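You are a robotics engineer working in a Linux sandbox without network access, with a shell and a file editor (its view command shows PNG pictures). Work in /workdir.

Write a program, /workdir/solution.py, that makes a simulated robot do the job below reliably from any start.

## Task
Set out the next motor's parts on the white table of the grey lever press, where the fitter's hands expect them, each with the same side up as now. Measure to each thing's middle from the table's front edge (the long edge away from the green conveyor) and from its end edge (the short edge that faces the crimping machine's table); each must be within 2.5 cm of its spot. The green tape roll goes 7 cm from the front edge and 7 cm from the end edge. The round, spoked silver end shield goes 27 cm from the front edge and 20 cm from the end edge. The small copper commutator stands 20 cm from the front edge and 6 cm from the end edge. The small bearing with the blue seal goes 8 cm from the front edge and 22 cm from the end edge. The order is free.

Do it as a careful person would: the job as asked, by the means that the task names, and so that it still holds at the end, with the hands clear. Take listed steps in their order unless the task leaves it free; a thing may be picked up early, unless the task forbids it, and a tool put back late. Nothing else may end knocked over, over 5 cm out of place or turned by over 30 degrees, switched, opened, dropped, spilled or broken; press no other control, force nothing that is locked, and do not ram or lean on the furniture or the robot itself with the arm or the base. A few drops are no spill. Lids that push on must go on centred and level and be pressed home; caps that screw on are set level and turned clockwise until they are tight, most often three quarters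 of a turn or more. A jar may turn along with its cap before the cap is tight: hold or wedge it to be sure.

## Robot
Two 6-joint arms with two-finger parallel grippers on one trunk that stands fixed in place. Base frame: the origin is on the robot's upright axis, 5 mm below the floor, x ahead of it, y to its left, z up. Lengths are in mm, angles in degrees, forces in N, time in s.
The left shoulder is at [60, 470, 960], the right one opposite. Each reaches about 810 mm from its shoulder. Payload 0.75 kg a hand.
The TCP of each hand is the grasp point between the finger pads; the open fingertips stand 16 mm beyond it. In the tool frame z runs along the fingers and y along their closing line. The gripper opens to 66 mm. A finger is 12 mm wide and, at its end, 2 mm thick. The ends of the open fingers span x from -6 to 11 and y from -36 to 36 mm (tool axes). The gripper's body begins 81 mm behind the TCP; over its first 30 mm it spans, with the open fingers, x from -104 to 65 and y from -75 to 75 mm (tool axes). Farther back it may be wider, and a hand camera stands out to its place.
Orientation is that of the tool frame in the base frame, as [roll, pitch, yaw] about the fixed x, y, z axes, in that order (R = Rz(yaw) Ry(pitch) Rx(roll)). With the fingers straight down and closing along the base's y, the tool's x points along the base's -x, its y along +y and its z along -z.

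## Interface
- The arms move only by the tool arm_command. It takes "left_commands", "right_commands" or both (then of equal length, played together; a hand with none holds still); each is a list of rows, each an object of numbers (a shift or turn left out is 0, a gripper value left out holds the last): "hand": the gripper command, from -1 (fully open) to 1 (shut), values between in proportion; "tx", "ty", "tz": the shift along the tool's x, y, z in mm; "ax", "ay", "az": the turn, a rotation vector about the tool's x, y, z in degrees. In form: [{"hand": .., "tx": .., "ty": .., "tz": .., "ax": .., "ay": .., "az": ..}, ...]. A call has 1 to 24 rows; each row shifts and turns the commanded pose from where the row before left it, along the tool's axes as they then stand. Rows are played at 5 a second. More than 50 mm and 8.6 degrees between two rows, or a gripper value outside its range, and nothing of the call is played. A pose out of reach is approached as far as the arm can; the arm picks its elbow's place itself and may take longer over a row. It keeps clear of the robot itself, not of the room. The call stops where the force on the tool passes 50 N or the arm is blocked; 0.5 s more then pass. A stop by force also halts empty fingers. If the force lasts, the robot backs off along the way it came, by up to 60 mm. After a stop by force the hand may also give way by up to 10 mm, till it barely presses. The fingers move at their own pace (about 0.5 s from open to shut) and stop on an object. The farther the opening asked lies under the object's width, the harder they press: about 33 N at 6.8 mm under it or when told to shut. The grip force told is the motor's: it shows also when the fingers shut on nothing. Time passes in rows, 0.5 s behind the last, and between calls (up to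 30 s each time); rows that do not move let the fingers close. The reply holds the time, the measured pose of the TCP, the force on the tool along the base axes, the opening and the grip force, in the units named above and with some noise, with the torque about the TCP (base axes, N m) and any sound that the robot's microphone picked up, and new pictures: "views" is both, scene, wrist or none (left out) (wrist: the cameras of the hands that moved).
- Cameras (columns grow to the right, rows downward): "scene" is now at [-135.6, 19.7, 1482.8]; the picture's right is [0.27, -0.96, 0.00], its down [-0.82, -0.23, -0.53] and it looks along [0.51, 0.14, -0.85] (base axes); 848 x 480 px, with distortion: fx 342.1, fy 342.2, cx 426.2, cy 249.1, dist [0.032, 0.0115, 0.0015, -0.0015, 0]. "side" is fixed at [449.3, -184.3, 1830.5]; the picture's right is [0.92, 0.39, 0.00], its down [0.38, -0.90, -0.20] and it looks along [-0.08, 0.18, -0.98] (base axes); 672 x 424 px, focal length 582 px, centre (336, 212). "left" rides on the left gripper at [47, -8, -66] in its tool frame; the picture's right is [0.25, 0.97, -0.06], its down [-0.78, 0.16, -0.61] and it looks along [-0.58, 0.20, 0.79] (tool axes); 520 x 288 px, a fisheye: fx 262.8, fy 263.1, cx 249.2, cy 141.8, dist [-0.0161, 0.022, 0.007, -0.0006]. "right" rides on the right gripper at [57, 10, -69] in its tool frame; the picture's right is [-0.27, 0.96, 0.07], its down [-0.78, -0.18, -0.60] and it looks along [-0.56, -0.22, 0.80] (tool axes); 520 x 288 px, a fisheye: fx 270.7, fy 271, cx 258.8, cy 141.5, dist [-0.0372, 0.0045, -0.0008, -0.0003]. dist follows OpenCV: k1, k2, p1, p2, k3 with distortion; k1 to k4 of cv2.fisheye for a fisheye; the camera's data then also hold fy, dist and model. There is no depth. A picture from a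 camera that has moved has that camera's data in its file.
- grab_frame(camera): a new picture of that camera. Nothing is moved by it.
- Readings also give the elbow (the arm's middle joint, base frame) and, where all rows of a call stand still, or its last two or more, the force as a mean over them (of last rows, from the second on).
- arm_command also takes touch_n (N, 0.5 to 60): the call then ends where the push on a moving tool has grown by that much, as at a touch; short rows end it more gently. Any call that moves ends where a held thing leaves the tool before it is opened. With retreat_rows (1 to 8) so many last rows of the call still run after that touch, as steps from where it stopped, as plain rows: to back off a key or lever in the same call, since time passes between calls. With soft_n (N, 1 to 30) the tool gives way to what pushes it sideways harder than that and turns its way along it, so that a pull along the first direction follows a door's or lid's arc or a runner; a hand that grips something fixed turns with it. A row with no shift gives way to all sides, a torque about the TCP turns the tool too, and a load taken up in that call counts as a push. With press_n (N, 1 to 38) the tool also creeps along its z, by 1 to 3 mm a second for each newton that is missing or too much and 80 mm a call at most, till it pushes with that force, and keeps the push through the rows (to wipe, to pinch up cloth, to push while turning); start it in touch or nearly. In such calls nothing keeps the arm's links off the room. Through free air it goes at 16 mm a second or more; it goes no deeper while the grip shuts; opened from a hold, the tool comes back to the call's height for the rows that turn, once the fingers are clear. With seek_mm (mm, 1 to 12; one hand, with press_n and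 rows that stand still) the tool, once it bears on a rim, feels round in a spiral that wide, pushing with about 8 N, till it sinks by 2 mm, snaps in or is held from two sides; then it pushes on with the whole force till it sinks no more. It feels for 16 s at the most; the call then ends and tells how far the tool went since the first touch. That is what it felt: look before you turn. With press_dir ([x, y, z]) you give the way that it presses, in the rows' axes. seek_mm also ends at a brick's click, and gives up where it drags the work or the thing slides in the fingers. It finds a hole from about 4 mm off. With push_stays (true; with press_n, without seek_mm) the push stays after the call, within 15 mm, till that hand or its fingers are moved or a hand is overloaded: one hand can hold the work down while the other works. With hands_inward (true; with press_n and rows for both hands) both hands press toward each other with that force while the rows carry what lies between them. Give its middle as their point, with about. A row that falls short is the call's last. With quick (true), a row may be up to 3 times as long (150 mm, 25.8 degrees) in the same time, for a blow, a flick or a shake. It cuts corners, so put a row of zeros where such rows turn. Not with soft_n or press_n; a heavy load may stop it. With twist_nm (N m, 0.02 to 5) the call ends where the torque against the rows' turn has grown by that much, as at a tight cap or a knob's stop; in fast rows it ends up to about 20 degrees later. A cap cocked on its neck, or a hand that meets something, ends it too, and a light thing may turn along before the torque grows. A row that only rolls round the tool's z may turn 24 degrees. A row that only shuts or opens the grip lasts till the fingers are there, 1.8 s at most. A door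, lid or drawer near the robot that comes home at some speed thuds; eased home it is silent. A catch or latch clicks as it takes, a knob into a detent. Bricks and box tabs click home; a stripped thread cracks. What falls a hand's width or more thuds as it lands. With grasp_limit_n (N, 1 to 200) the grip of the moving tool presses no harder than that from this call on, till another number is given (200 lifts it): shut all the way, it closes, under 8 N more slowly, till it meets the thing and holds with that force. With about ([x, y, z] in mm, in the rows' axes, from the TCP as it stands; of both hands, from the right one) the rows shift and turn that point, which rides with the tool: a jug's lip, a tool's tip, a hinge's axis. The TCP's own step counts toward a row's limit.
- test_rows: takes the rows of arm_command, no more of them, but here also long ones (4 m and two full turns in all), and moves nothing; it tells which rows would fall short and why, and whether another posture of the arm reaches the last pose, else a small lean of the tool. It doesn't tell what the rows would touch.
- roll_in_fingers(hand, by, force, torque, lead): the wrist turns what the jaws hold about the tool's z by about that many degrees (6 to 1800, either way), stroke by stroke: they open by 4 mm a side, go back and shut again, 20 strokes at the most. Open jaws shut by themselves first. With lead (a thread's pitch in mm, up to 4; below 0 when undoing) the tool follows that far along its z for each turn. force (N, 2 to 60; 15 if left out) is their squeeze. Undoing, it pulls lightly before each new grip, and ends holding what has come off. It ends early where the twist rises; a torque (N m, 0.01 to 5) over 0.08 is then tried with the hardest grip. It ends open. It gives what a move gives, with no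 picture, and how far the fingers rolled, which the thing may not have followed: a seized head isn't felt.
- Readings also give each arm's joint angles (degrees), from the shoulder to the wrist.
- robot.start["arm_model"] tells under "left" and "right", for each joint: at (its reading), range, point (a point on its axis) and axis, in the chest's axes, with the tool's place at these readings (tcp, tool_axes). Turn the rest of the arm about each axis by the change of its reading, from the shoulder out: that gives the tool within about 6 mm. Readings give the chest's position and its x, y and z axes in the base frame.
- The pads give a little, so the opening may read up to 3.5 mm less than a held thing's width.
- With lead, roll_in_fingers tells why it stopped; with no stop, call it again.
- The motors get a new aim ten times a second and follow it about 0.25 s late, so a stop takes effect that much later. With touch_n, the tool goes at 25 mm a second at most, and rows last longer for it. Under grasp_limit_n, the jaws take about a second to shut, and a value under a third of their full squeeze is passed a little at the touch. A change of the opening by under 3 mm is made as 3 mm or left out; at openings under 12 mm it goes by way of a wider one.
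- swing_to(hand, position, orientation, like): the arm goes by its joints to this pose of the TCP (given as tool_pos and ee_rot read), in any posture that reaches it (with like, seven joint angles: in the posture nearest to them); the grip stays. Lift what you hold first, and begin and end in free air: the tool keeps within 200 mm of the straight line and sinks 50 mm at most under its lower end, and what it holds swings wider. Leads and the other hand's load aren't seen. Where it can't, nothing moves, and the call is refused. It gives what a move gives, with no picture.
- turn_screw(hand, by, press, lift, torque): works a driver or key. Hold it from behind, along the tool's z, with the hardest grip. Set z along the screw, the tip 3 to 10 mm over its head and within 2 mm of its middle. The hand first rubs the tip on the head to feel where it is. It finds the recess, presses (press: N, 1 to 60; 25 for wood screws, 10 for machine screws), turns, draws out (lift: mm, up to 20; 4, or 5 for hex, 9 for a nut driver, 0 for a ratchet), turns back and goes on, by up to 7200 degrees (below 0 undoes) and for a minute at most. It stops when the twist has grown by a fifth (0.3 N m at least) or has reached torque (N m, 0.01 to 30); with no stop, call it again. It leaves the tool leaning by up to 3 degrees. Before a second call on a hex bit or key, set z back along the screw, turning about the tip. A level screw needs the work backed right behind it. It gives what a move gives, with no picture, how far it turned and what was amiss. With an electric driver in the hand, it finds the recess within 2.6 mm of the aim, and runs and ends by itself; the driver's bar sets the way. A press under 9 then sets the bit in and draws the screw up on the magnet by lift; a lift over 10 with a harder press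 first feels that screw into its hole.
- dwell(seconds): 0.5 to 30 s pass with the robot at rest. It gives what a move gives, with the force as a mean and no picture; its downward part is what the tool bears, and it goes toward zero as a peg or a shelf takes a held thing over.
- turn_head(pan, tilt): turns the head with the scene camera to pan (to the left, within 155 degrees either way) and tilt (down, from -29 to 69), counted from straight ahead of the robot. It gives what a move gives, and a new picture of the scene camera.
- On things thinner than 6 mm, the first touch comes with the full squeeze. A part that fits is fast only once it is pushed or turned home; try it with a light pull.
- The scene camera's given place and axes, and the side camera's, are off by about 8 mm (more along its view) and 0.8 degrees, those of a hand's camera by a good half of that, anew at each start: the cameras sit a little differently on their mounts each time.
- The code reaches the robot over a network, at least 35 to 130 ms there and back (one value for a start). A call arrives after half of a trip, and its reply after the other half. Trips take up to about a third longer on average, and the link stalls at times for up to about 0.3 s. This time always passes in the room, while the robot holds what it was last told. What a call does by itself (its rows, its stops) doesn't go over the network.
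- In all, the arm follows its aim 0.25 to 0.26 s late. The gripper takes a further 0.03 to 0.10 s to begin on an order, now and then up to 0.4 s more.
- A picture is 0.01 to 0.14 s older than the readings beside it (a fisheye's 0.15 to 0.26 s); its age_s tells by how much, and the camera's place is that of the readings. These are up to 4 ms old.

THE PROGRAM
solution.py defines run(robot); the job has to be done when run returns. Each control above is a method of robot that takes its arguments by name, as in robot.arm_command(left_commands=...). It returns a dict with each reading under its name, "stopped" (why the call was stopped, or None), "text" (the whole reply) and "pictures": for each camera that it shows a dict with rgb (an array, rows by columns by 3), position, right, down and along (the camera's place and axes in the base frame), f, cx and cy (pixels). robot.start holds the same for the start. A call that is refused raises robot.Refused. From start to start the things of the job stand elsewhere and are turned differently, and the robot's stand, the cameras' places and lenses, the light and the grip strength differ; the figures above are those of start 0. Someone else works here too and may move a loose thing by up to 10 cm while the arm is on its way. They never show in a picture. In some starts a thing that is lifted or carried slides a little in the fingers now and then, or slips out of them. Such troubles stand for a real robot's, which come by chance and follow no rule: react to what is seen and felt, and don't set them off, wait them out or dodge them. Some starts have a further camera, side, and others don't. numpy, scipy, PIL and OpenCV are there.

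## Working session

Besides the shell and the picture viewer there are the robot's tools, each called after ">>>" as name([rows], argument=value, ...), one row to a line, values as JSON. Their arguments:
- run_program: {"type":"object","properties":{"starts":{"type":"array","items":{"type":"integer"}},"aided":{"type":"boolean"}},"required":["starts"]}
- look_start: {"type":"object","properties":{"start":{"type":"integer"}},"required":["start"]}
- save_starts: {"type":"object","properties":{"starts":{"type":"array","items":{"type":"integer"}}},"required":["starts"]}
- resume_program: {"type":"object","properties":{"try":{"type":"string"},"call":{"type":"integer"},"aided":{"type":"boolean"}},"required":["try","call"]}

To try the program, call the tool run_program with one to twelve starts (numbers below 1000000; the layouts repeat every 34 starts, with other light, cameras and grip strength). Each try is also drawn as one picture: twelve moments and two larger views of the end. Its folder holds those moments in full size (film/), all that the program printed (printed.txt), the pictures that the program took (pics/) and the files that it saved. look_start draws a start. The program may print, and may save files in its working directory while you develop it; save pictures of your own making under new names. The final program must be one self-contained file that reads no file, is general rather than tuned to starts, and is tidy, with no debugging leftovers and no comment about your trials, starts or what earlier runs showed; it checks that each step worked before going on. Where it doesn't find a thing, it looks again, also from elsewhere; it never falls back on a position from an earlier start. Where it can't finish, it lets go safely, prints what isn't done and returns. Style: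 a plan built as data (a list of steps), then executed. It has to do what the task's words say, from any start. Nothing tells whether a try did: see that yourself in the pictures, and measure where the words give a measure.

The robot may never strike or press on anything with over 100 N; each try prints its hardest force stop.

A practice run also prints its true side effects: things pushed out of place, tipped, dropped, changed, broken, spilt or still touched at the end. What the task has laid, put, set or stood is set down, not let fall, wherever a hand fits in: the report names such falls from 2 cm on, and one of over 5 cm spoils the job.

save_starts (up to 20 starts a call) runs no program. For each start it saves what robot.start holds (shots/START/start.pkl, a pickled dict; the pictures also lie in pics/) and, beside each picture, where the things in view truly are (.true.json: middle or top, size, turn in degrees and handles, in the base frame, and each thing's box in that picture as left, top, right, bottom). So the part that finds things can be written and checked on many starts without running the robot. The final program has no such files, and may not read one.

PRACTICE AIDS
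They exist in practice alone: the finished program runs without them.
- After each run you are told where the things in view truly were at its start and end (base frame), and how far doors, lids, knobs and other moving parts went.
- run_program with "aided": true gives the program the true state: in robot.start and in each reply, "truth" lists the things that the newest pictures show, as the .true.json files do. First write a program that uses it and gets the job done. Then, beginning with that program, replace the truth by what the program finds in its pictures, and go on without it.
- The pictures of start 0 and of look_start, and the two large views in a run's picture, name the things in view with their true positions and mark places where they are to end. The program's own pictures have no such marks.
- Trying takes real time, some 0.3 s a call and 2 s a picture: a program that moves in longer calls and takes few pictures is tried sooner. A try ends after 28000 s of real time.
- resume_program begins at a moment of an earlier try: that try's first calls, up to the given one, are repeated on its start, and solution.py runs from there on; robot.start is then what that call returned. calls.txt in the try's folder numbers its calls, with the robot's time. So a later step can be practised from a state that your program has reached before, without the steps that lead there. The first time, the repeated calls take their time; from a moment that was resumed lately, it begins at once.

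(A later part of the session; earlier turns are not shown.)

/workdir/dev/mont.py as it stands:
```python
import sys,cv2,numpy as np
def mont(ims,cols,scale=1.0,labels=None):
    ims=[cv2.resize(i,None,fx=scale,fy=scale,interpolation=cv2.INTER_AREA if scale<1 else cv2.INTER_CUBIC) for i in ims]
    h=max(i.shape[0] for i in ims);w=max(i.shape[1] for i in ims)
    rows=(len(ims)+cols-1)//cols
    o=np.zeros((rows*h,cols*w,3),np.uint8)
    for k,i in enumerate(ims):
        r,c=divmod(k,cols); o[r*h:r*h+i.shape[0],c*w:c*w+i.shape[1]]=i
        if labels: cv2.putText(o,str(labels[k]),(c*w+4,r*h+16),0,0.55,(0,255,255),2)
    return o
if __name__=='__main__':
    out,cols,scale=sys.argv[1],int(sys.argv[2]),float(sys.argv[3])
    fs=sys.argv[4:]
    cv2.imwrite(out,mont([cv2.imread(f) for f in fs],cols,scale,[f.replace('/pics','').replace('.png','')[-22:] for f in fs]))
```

View /workdir/dev/m1.png

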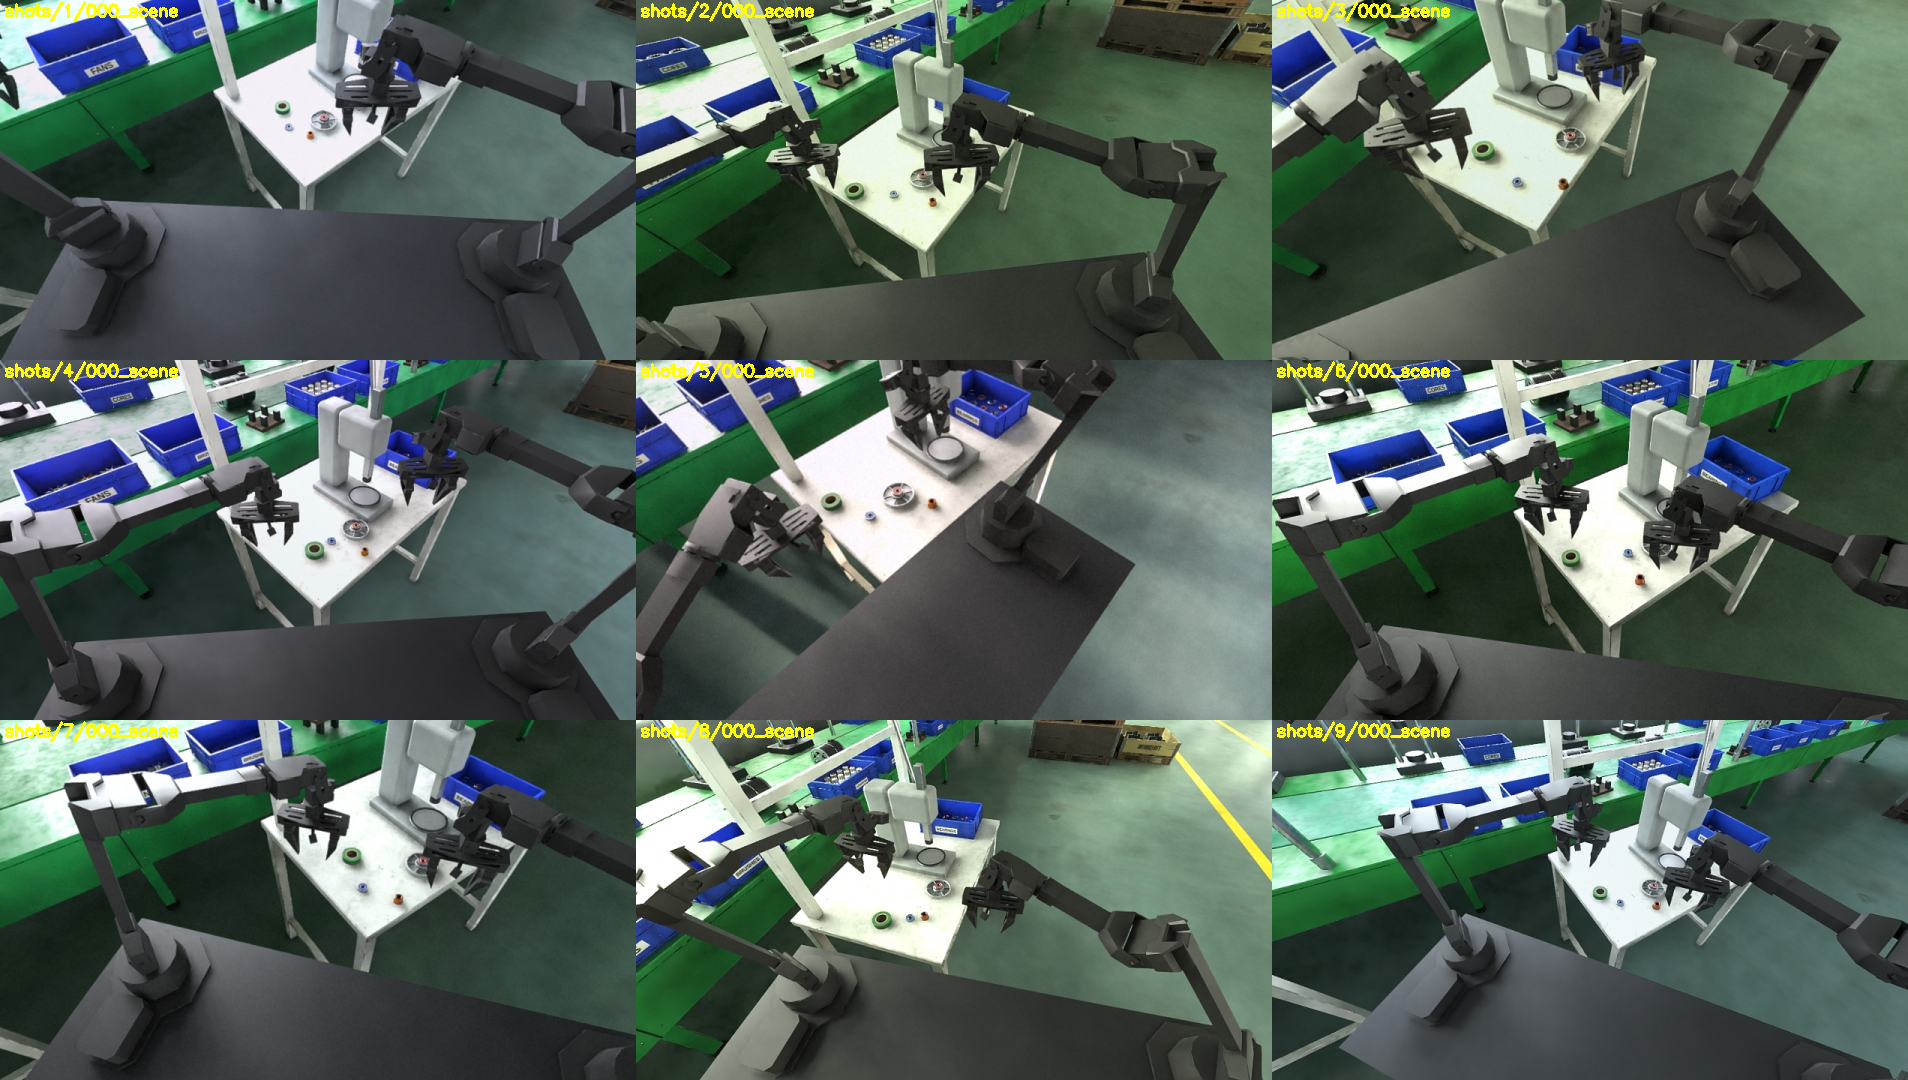

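View /workdir/dev/m2.png

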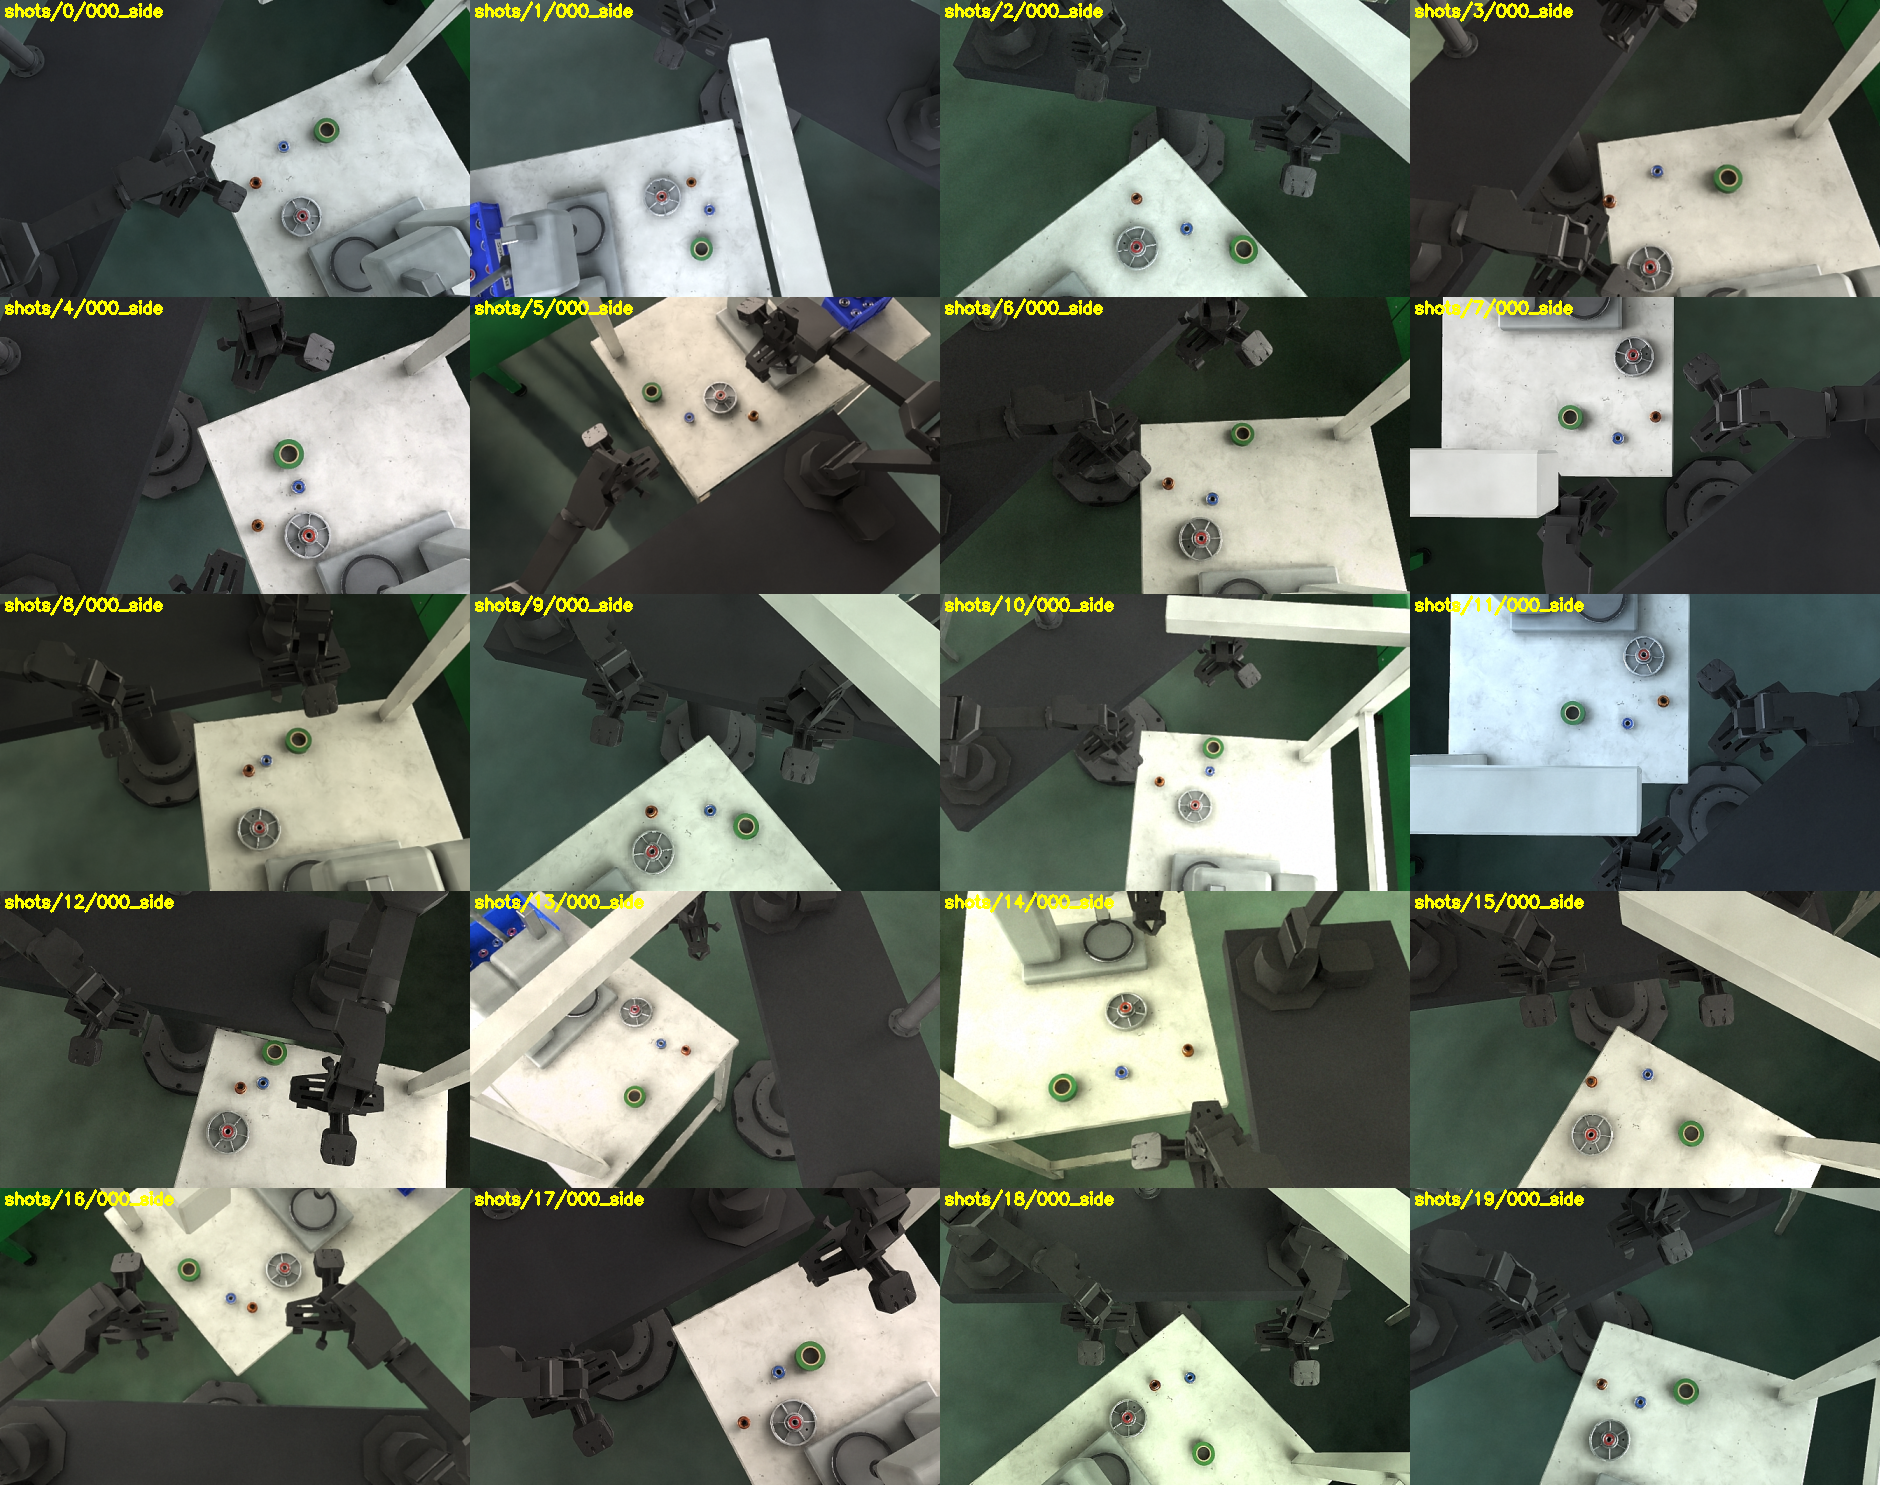

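```bash
cd /workdir && python3 -c "
import pickle,json
for s in range(20):
    d=pickle.load(open(f'shots/{s}/start.pkl','rb'))
    t=json.load(open(f'shots/{s}/pics/000_scene.true.json'))['things']
    print(s,d['right_tool_pos'],d['left_tool_pos'],d['head pan, tilt'],d['chest position'],d['pictures']['scene']['position'],list(d['pictures']))
    for x in t: print('    ',x['name'],x.get('centre',x.get('top')),x.get('size'),x.get('yaw'),x.get('tilt'))
"
```

```text
0 [329.7, -127.6, 991.1] [318.1, 724.7, 1001.7] [15.4, 58.2] [-0.1, 0.1, 960.0] [-135.6   19.7 1482.8] ['scene', 'right', 'left', 'side']
     insulating tape [576.0, 142.0, 795.0] [64.0, 64.0, 20.0] 104.0 0
     lever press table [541.0, 22.0, 785.0] [280.0, 300.0] -42.0 None
     shield with bearing [595.0, -89.0, 795.0] [101.0, 101.0, 20.0] -37.0 0
     copper commutator [458.0, -55.0, 796.0] [30.0, 30.0, 22.0] -132.0 0
     blue-sealed bearing [489.0, 60.0, 790.0] [32.0, 32.0, 10.0] 135.0 0
     press-fit bearing [595.0, -89.0, 810.0] None None None
     lever press ram [754.0, -145.0, 1050.0] None None None
1 [263.5, -121.3, 1071.2] [313.0, 732.9, 1057.4] [3.6, 57.2] [0.0, 0.0, 960.0] [-131.7    4.8 1484.1] ['scene', 'right', 'left', 'side']
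     insulating tape [633.0, 119.0, 784.0] [59.0, 59.0, 18.0] 68.0 0
     lever press table [554.0, 14.0, 775.0] [280.0, 300.0] -48.0 None
     shield with bearing [570.0, -39.0, 785.0] [101.0, 101.0, 20.0] -138.0 0
     copper commutator [498.0, 7.0, 786.0] [26.0, 26.0, 21.0] -55.0 0
     blue-sealed bearing [536.0, 87.0, 780.0] [32.0, 32.0, 10.0] 30.0 0
     press-fit bearing [570.0, -39.0, 799.0] None None None
2 [276.6, -88.2, 1057.5] [367.4, 251.3, 1018.1] [-6.7, 45.9] [-0.1, 0.1, 960.0] [-119.7  -10.3 1500.3] ['scene', 'right', 'left', 'side']
     insulating tape [531.0, 235.0, 797.0] [65.0, 65.0, 20.0] -6.0 0
     lever press table [539.0, 32.0, 787.0] [280.0, 300.0] -40.0 None
     shield with bearing [568.0, -12.0, 797.0] [101.0, 101.0, 20.0] -130.0 0
     copper commutator [451.0, -37.0, 798.0] [27.0, 27.0, 21.0] 140.0 0
     blue-sealed bearing [504.0, 96.0, 792.0] [32.0, 32.0, 10.0] 15.0 0
     press-fit bearing [568.0, -12.0, 812.0] None None None
3 [405.5, -320.3, 1019.7] [276.3, 89.5, 1068.7] [-23.5, 55.1] [-0.0, 0.0, 960.0] [-135.4  -31.1 1487. ] ['scene', 'right', 'left', 'side']
     insulating tape [564.0, 26.0, 789.0] [67.0, 67.0, 20.0] -135.0 0
     lever press table [506.0, -60.0, 779.0] [280.0, 300.0] -51.0 None
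     shield with bearing [503.0, -243.0, 789.0] [101.0, 101.0, 20.0] -106.0 0
     copper commutator [348.0, -159.0, 790.0] [30.0, 30.0, 21.0] -124.0 0
     blue-sealed bearing [408.0, -39.0, 784.0] [32.0, 32.0, 10.0] -111.0 0
     press-fit bearing [503.0, -243.0, 804.0] None None None
     lever press ram [690.0, -258.0, 1044.0] None None None
4 [396.8, -278.6, 1056.7] [336.6, 110.7, 998.5] [-3.1, 49.1] [0.1, -0.1, 960.1] [-122.5   -4.6 1495.4] ['scene', 'right', 'left', 'side']
     insulating tape [462.0, 0.0, 800.0] [66.0, 66.0, 20.0] -122.0 0
     lever press table [515.0, -16.0, 790.0] [280.0, 300.0] -50.0 None
     shield with bearing [554.0, -154.0, 799.0] [101.0, 101.0, 20.0] -140.0 0
     copper commutator [446.0, -169.0, 800.0] [26.0, 26.0, 21.0] -102.0 0
     blue-sealed bearing [505.0, -61.0, 794.0] [32.0, 32.0, 10.0] -90.0 0
     press-fit bearing [554.0, -154.0, 814.0] None None None
     lever press ram [705.0, -209.0, 1055.0] None None None
5 [317.9, -457.4, 998.9] [284.3, -55.7, 942.7] [-47.1, 56.7] [0.2, 0.2, 960.0] [-155.2  -55.7 1484.7] ['scene', 'right', 'left', 'side']
     insulating tape [529.0, -227.0, 784.0] [58.0, 58.0, 18.0] 87.0 0
     lever press table [393.0, -341.0, 775.0] [280.0, 300.0] -90.0 None
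     shield with bearing [399.0, -383.0, 785.0] [101.0, 101.0, 20.0] -179.0 0
     copper commutator [298.0, -429.0, 785.0] [30.0, 30.0, 20.0] 140.0 0
     blue-sealed bearing [401.0, -274.0, 780.0] [32.0, 32.0, 10.0] -61.0 0
     lever press ram [415.0, -611.0, 1040.0] None None None
     press-fit bearing [399.0, -383.0, 799.0] None None None
6 [345.3, -76.2, 978.6] [369.6, 196.5, 1028.3] [9.0, 45.7] [-0.0, -0.1, 960.0] [-120.1   13.8 1500.6] ['scene', 'right', 'left', 'side']
     insulating tape [500.0, 210.0, 783.0] [58.0, 58.0, 18.0] -87.0 0
     lever press table [550.0, 69.0, 775.0] [280.0, 300.0] -46.0 None
     shield with bearing [589.0, -57.0, 784.0] [101.0, 101.0, 20.0] -136.0 0
     copper commutator [445.0, -10.0, 785.0] [29.0, 29.0, 21.0] 15.0 0
     blue-sealed bearing [550.0, 33.0, 779.0] [32.0, 32.0, 10.0] 68.0 0
     press-fit bearing [589.0, -57.0, 799.0] None None None
     lever press ram [753.0, -110.0, 1040.0] None None None
7 [336.1, -111.0, 997.5] [370.1, 194.8, 985.8] [15.3, 51.6] [-0.1, 0.2, 960.0] [-127.9   21.7 1491.8] ['scene', 'right', 'left', 'side']
     insulating tape [578.0, 139.0, 783.0] [61.0, 61.0, 19.0] 130.0 0
     lever press table [564.0, 75.0, 774.0] [280.0, 300.0] -40.0 None
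     shield with bearing [593.0, -79.0, 784.0] [101.0, 101.0, 20.0] -146.0 0
     copper commutator [443.0, -26.0, 784.0] [27.0, 27.0, 20.0] -34.0 0
     blue-sealed bearing [462.0, 81.0, 779.0] [32.0, 32.0, 10.0] -138.0 0
     press-fit bearing [593.0, -79.0, 798.0] None None None
8 [286.8, 45.7, 948.6] [345.6, 383.2, 1032.4] [11.5, 47.0] [-0.0, -0.1, 959.9] [-122.    17.3 1498.5] ['scene', 'right', 'left', 'side']
     insulating tape [349.0, 424.0, 788.0] [67.0, 67.0, 20.0] 109.0 0
     lever press table [429.0, 351.0, 778.0] [280.0, 300.0] -5.0 None
     shield with bearing [543.0, 271.0, 787.0] [101.0, 101.0, 20.0] 161.0 0
     copper commutator [398.0, 282.0, 788.0] [29.0, 29.0, 22.0] -100.0 0
     blue-sealed bearing [382.0, 331.0, 782.0] [32.0, 32.0, 10.0] -79.0 0
     press-fit bearing [543.0, 271.0, 802.0] None None None
     lever press ram [700.0, 349.0, 1043.0] None None None
9 [344.4, -81.0, 1003.9] [347.6, 233.8, 1066.1] [20.8, 48.3] [0.1, -0.0, 960.0] [-127.1   30.4 1496.7] ['scene', 'right', 'left', 'side']
     insulating tape [481.0, 202.0, 795.0] [61.0, 61.0, 19.0] 123.0 0
     lever press table [531.0, 104.0, 786.0] [280.0, 300.0] -38.0 None
     shield with bearing [589.0, 2.0, 796.0] [101.0, 101.0, 20.0] 51.0 0
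     copper commutator [499.0, -29.0, 797.0] [29.0, 29.0, 22.0] -130.0 0
     blue-sealed bearing [464.0, 110.0, 791.0] [32.0, 32.0, 10.0] -165.0 0
     press-fit bearing [589.0, 2.0, 810.0] None None None
     lever press ram [756.0, -48.0, 1051.0] None None None
10 [326.2, -137.7, 1016.4] [367.0, 201.6, 1021.4] [3.6, 56.9] [-0.1, -0.0, 960.0] [-131.3    4.8 1484.5] ['scene', 'right', 'left', 'side']
     insulating tape [472.0, 112.0, 788.0] [65.0, 65.0, 20.0] -130.0 0
     lever press table [542.0, -5.0, 778.0] [280.0, 300.0] -46.0 None
     shield with bearing [566.0, -52.0, 788.0] [101.0, 101.0, 20.0] -136.0 0
     copper commutator [440.0, -82.0, 789.0] [29.0, 29.0, 23.0] -54.0 0
     blue-sealed bearing [518.0, 55.0, 783.0] [32.0, 32.0, 10.0] -136.0 0
     press-fit bearing [566.0, -52.0, 802.0] None None None
     lever press ram [745.0, -184.0, 1043.0] None None None
11 [338.2, -107.5, 1022.8] [316.7, 158.9, 1049.5] [-10.4, 57.9] [0.0, -0.0, 959.9] [-133.6  -13.5 1483.2] ['scene', 'right', 'left', 'side']
     insulating tape [619.0, 111.0, 787.0] [58.0, 58.0, 18.0] 99.0 0
     lever press table [568.0, 42.0, 778.0] [280.0, 300.0] -43.0 None
     shield with bearing [605.0, -111.0, 788.0] [101.0, 101.0, 20.0] -77.0 0
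     copper commutator [493.0, -73.0, 789.0] [28.0, 28.0, 22.0] -169.0 0
     blue-sealed bearing [511.0, 29.0, 783.0] [32.0, 32.0, 10.0] 83.0 0
     press-fit bearing [605.0, -111.0, 802.0] None None None
     lever press ram [780.0, -126.0, 1043.0] None None None
12 [288.7, 16.6, 947.2] [368.3, 445.3, 973.3] [48.0, 62.0] [-0.1, 0.1, 960.0] [-160.6   51.4 1478. ] ['scene', 'right', 'left', 'side']
     insulating tape [227.0, 348.0, 787.0] [62.0, 62.0, 19.0] 66.0 0
     lever press table [371.0, 382.0, 778.0] [280.0, 300.0] -2.0 None
     shield with bearing [441.0, 271.0, 788.0] [101.0, 101.0, 20.0] -31.0 0
     copper commutator [331.0, 281.0, 789.0] [28.0, 28.0, 22.0] 128.0 0
     blue-sealed bearing [309.0, 333.0, 783.0] [32.0, 32.0, 10.0] -92.0 0
     press-fit bearing [441.0, 271.0, 802.0] None None None
     lever press ram [641.0, 393.0, 1043.0] None None None
13 [347.7, -232.9, 1009.1] [355.2, 681.3, 987.9] [-18.1, 49.5] [-0.1, 0.0, 960.0] [-126.9  -26.1 1494.9] ['scene', 'right', 'left', 'side']
     insulating tape [575.0, 69.0, 785.0] [59.0, 59.0, 18.0] 41.0 0
     lever press table [521.0, -62.0, 776.0] [280.0, 300.0] -50.0 None
     shield with bearing [545.0, -192.0, 786.0] [101.0, 101.0, 20.0] -149.0 0
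     copper commutator [415.0, -44.0, 786.0] [27.0, 27.0, 21.0] 115.0 0
     blue-sealed bearing [483.0, -78.0, 781.0] [32.0, 32.0, 10.0] 100.0 0
     press-fit bearing [545.0, -192.0, 800.0] None None None
     lever press ram [710.0, -256.0, 1041.0] None None None
14 [356.0, -455.3, 1071.1] [285.9, -46.1, 939.4] [-15.4, 44.0] [0.1, -0.0, 960.0] [-120.6  -23.7 1503.1] ['scene', 'right', 'left', 'side']
     insulating tape [573.0, -245.0, 779.0] [60.0, 60.0, 18.0] -13.0 0
     lever press table [426.0, -348.0, 770.0] [280.0, 300.0] -86.0 None
     shield with bearing [430.0, -426.0, 780.0] [101.0, 101.0, 20.0] 163.0 0
     copper commutator [293.0, -314.0, 780.0] [27.0, 27.0, 21.0] -177.0 0
     blue-sealed bearing [445.0, -272.0, 775.0] [32.0, 32.0, 10.0] 100.0 0
     lever press ram [466.0, -615.0, 1035.0] None None None
     press-fit bearing [430.0, -426.0, 795.0] None None None
     lever press lever [558.0, -673.0, 1238.0] None None None
15 [275.6, -90.4, 1059.4] [306.7, 176.7, 1064.7] [-16.7, 52.4] [0.1, -0.2, 960.0] [-129.2  -23.2 1490.7] ['scene', 'right', 'left', 'side']
     insulating tape [590.0, 155.0, 795.0] [60.0, 60.0, 18.0] 56.0 0
     lever press table [559.0, 60.0, 786.0] [280.0, 300.0] -38.0 None
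     shield with bearing [559.0, -80.0, 796.0] [101.0, 101.0, 20.0] -44.0 0
     copper commutator [433.0, -67.0, 796.0] [27.0, 27.0, 21.0] -146.0 0
     blue-sealed bearing [435.0, 73.0, 791.0] [32.0, 32.0, 10.0] -46.0 0
     press-fit bearing [559.0, -80.0, 810.0] None None None
16 [360.7, -211.5, 1008.3] [332.8, 120.6, 1040.9] [-7.8, 43.6] [0.1, 0.1, 960.0] [-117.9  -12.2 1503.8] ['scene', 'right', 'left', 'side']
     insulating tape [538.0, 86.0, 799.0] [61.0, 61.0, 19.0] 50.0 0
     lever press table [518.0, -59.0, 790.0] [280.0, 300.0] -49.0 None
     shield with bearing [545.0, -174.0, 800.0] [101.0, 101.0, 20.0] 130.0 0
     copper commutator [438.0, -90.0, 801.0] [28.0, 28.0, 22.0] 5.0 0
     blue-sealed bearing [462.0, -31.0, 795.0] [32.0, 32.0, 10.0] 102.0 0
     press-fit bearing [545.0, -174.0, 814.0] None None None
     lever press ram [711.0, -250.0, 1055.0] None None None
17 [288.4, 24.5, 971.4] [329.3, 473.8, 1049.0] [41.8, 60.7] [-0.1, -0.1, 960.0] [-154.1   47.4 1479.7] ['scene', 'right', 'left', 'side']
     insulating tape [440.0, 438.0, 789.0] [65.0, 65.0, 20.0] 89.0 0
     lever press table [412.0, 393.0, 779.0] [280.0, 300.0] -1.0 None
     shield with bearing [544.0, 330.0, 789.0] [101.0, 101.0, 20.0] 3.0 0
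     copper commutator [493.0, 237.0, 790.0] [26.0, 26.0, 22.0] -54.0 0
     blue-sealed bearing [436.0, 360.0, 784.0] [32.0, 32.0, 10.0] 25.0 0
     press-fit bearing [544.0, 330.0, 804.0] None None None
     lever press ram [682.0, 407.0, 1044.0] None None None
18 [346.0, -74.8, 978.8] [396.8, 322.9, 992.9] [-5.3, 44.7] [0.2, -0.0, 960.0] [-118.4   -8.3 1502.1] ['scene', 'right', 'left', 'side']
     insulating tape [624.0, 154.0, 798.0] [58.0, 58.0, 18.0] -142.0 0
     lever press table [492.0, 100.0, 789.0] [280.0, 300.0] -50.0 None
     shield with bearing [533.0, -43.0, 799.0] [101.0, 101.0, 20.0] 124.0 0
     copper commutator [444.0, 28.0, 799.0] [30.0, 30.0, 20.0] -101.0 0
     blue-sealed bearing [424.0, 125.0, 794.0] [32.0, 32.0, 10.0] 2.0 0
     press-fit bearing [533.0, -43.0, 813.0] None None None
     lever press ram [682.0, -93.0, 1054.0] None None None
19 [314.4, -163.2, 1066.0] [270.1, 107.6, 1063.9] [-23.2, 45.4] [-0.1, 0.0, 959.8] [-125.8  -34.8 1501. ] ['scene', 'right', 'left', 'side']
     insulating tape [526.0, 69.0, 783.0] [65.0, 65.0, 20.0] 139.0 0
     lever press table [514.0, -22.0, 774.0] [280.0, 300.0] -47.0 None
     shield with bearing [538.0, -155.0, 783.0] [101.0, 101.0, 20.0] 32.0 0
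     copper commutator [404.0, -111.0, 783.0] [28.0, 28.0, 20.0] 108.0 0
     blue-sealed bearing [493.0, -46.0, 778.0] [32.0, 32.0, 10.0] 132.0 0
     press-fit bearing [538.0, -155.0, 798.0] None None None
     lever press ram [712.0, -206.0, 1039.0] None None None
```

```bash
cd /workdir && python3 dev/mont.py dev/m1.png 4 0.92 $(for i in $(seq 0 19); do echo shots/$i/pics/000_right.png; done)
python3 dev/mont.py dev/m2.png 4 0.92 $(for i in $(seq 0 19); do echo shots/$i/pics/000_left.png; done)
cat > dev/crops.py <<'E'
import json,cv2,sys
sys.path.insert(0,'dev')
from mont import mont
ims=[]
for s in range(0,20):
  for cam in ['side','right','left']:
    t=json.load(open(f'shots/{s}/pics/000_{cam}.true.json'))['things']
    im=cv2.imread(f'shots/{s}/pics/000_{cam}.png')
    for x in t:
        if 'box' in x and x['name']==sys.argv[1]:
            l,tp,r,b=x['box']
            if l<6 or tp<6 or r>im.shape[1]-6 or b>im.shape[0]-6: continue
            c=im[tp-6:b+6,l-6:r+6]
            f=300/max(c.shape[:2]); ims.append(cv2.resize(c,None,fx=f,fy=f,interpolation=cv2.INTER_CUBIC))
cv2.imwrite(sys.argv[2],mont(ims[:int(sys.argv[3])],6))
E
python3 dev/crops.py "shield with bearing" dev/c1.png 24; python3 dev/crops.py "copper commutator" dev/c2.png 18
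```

```text
(no output)
```

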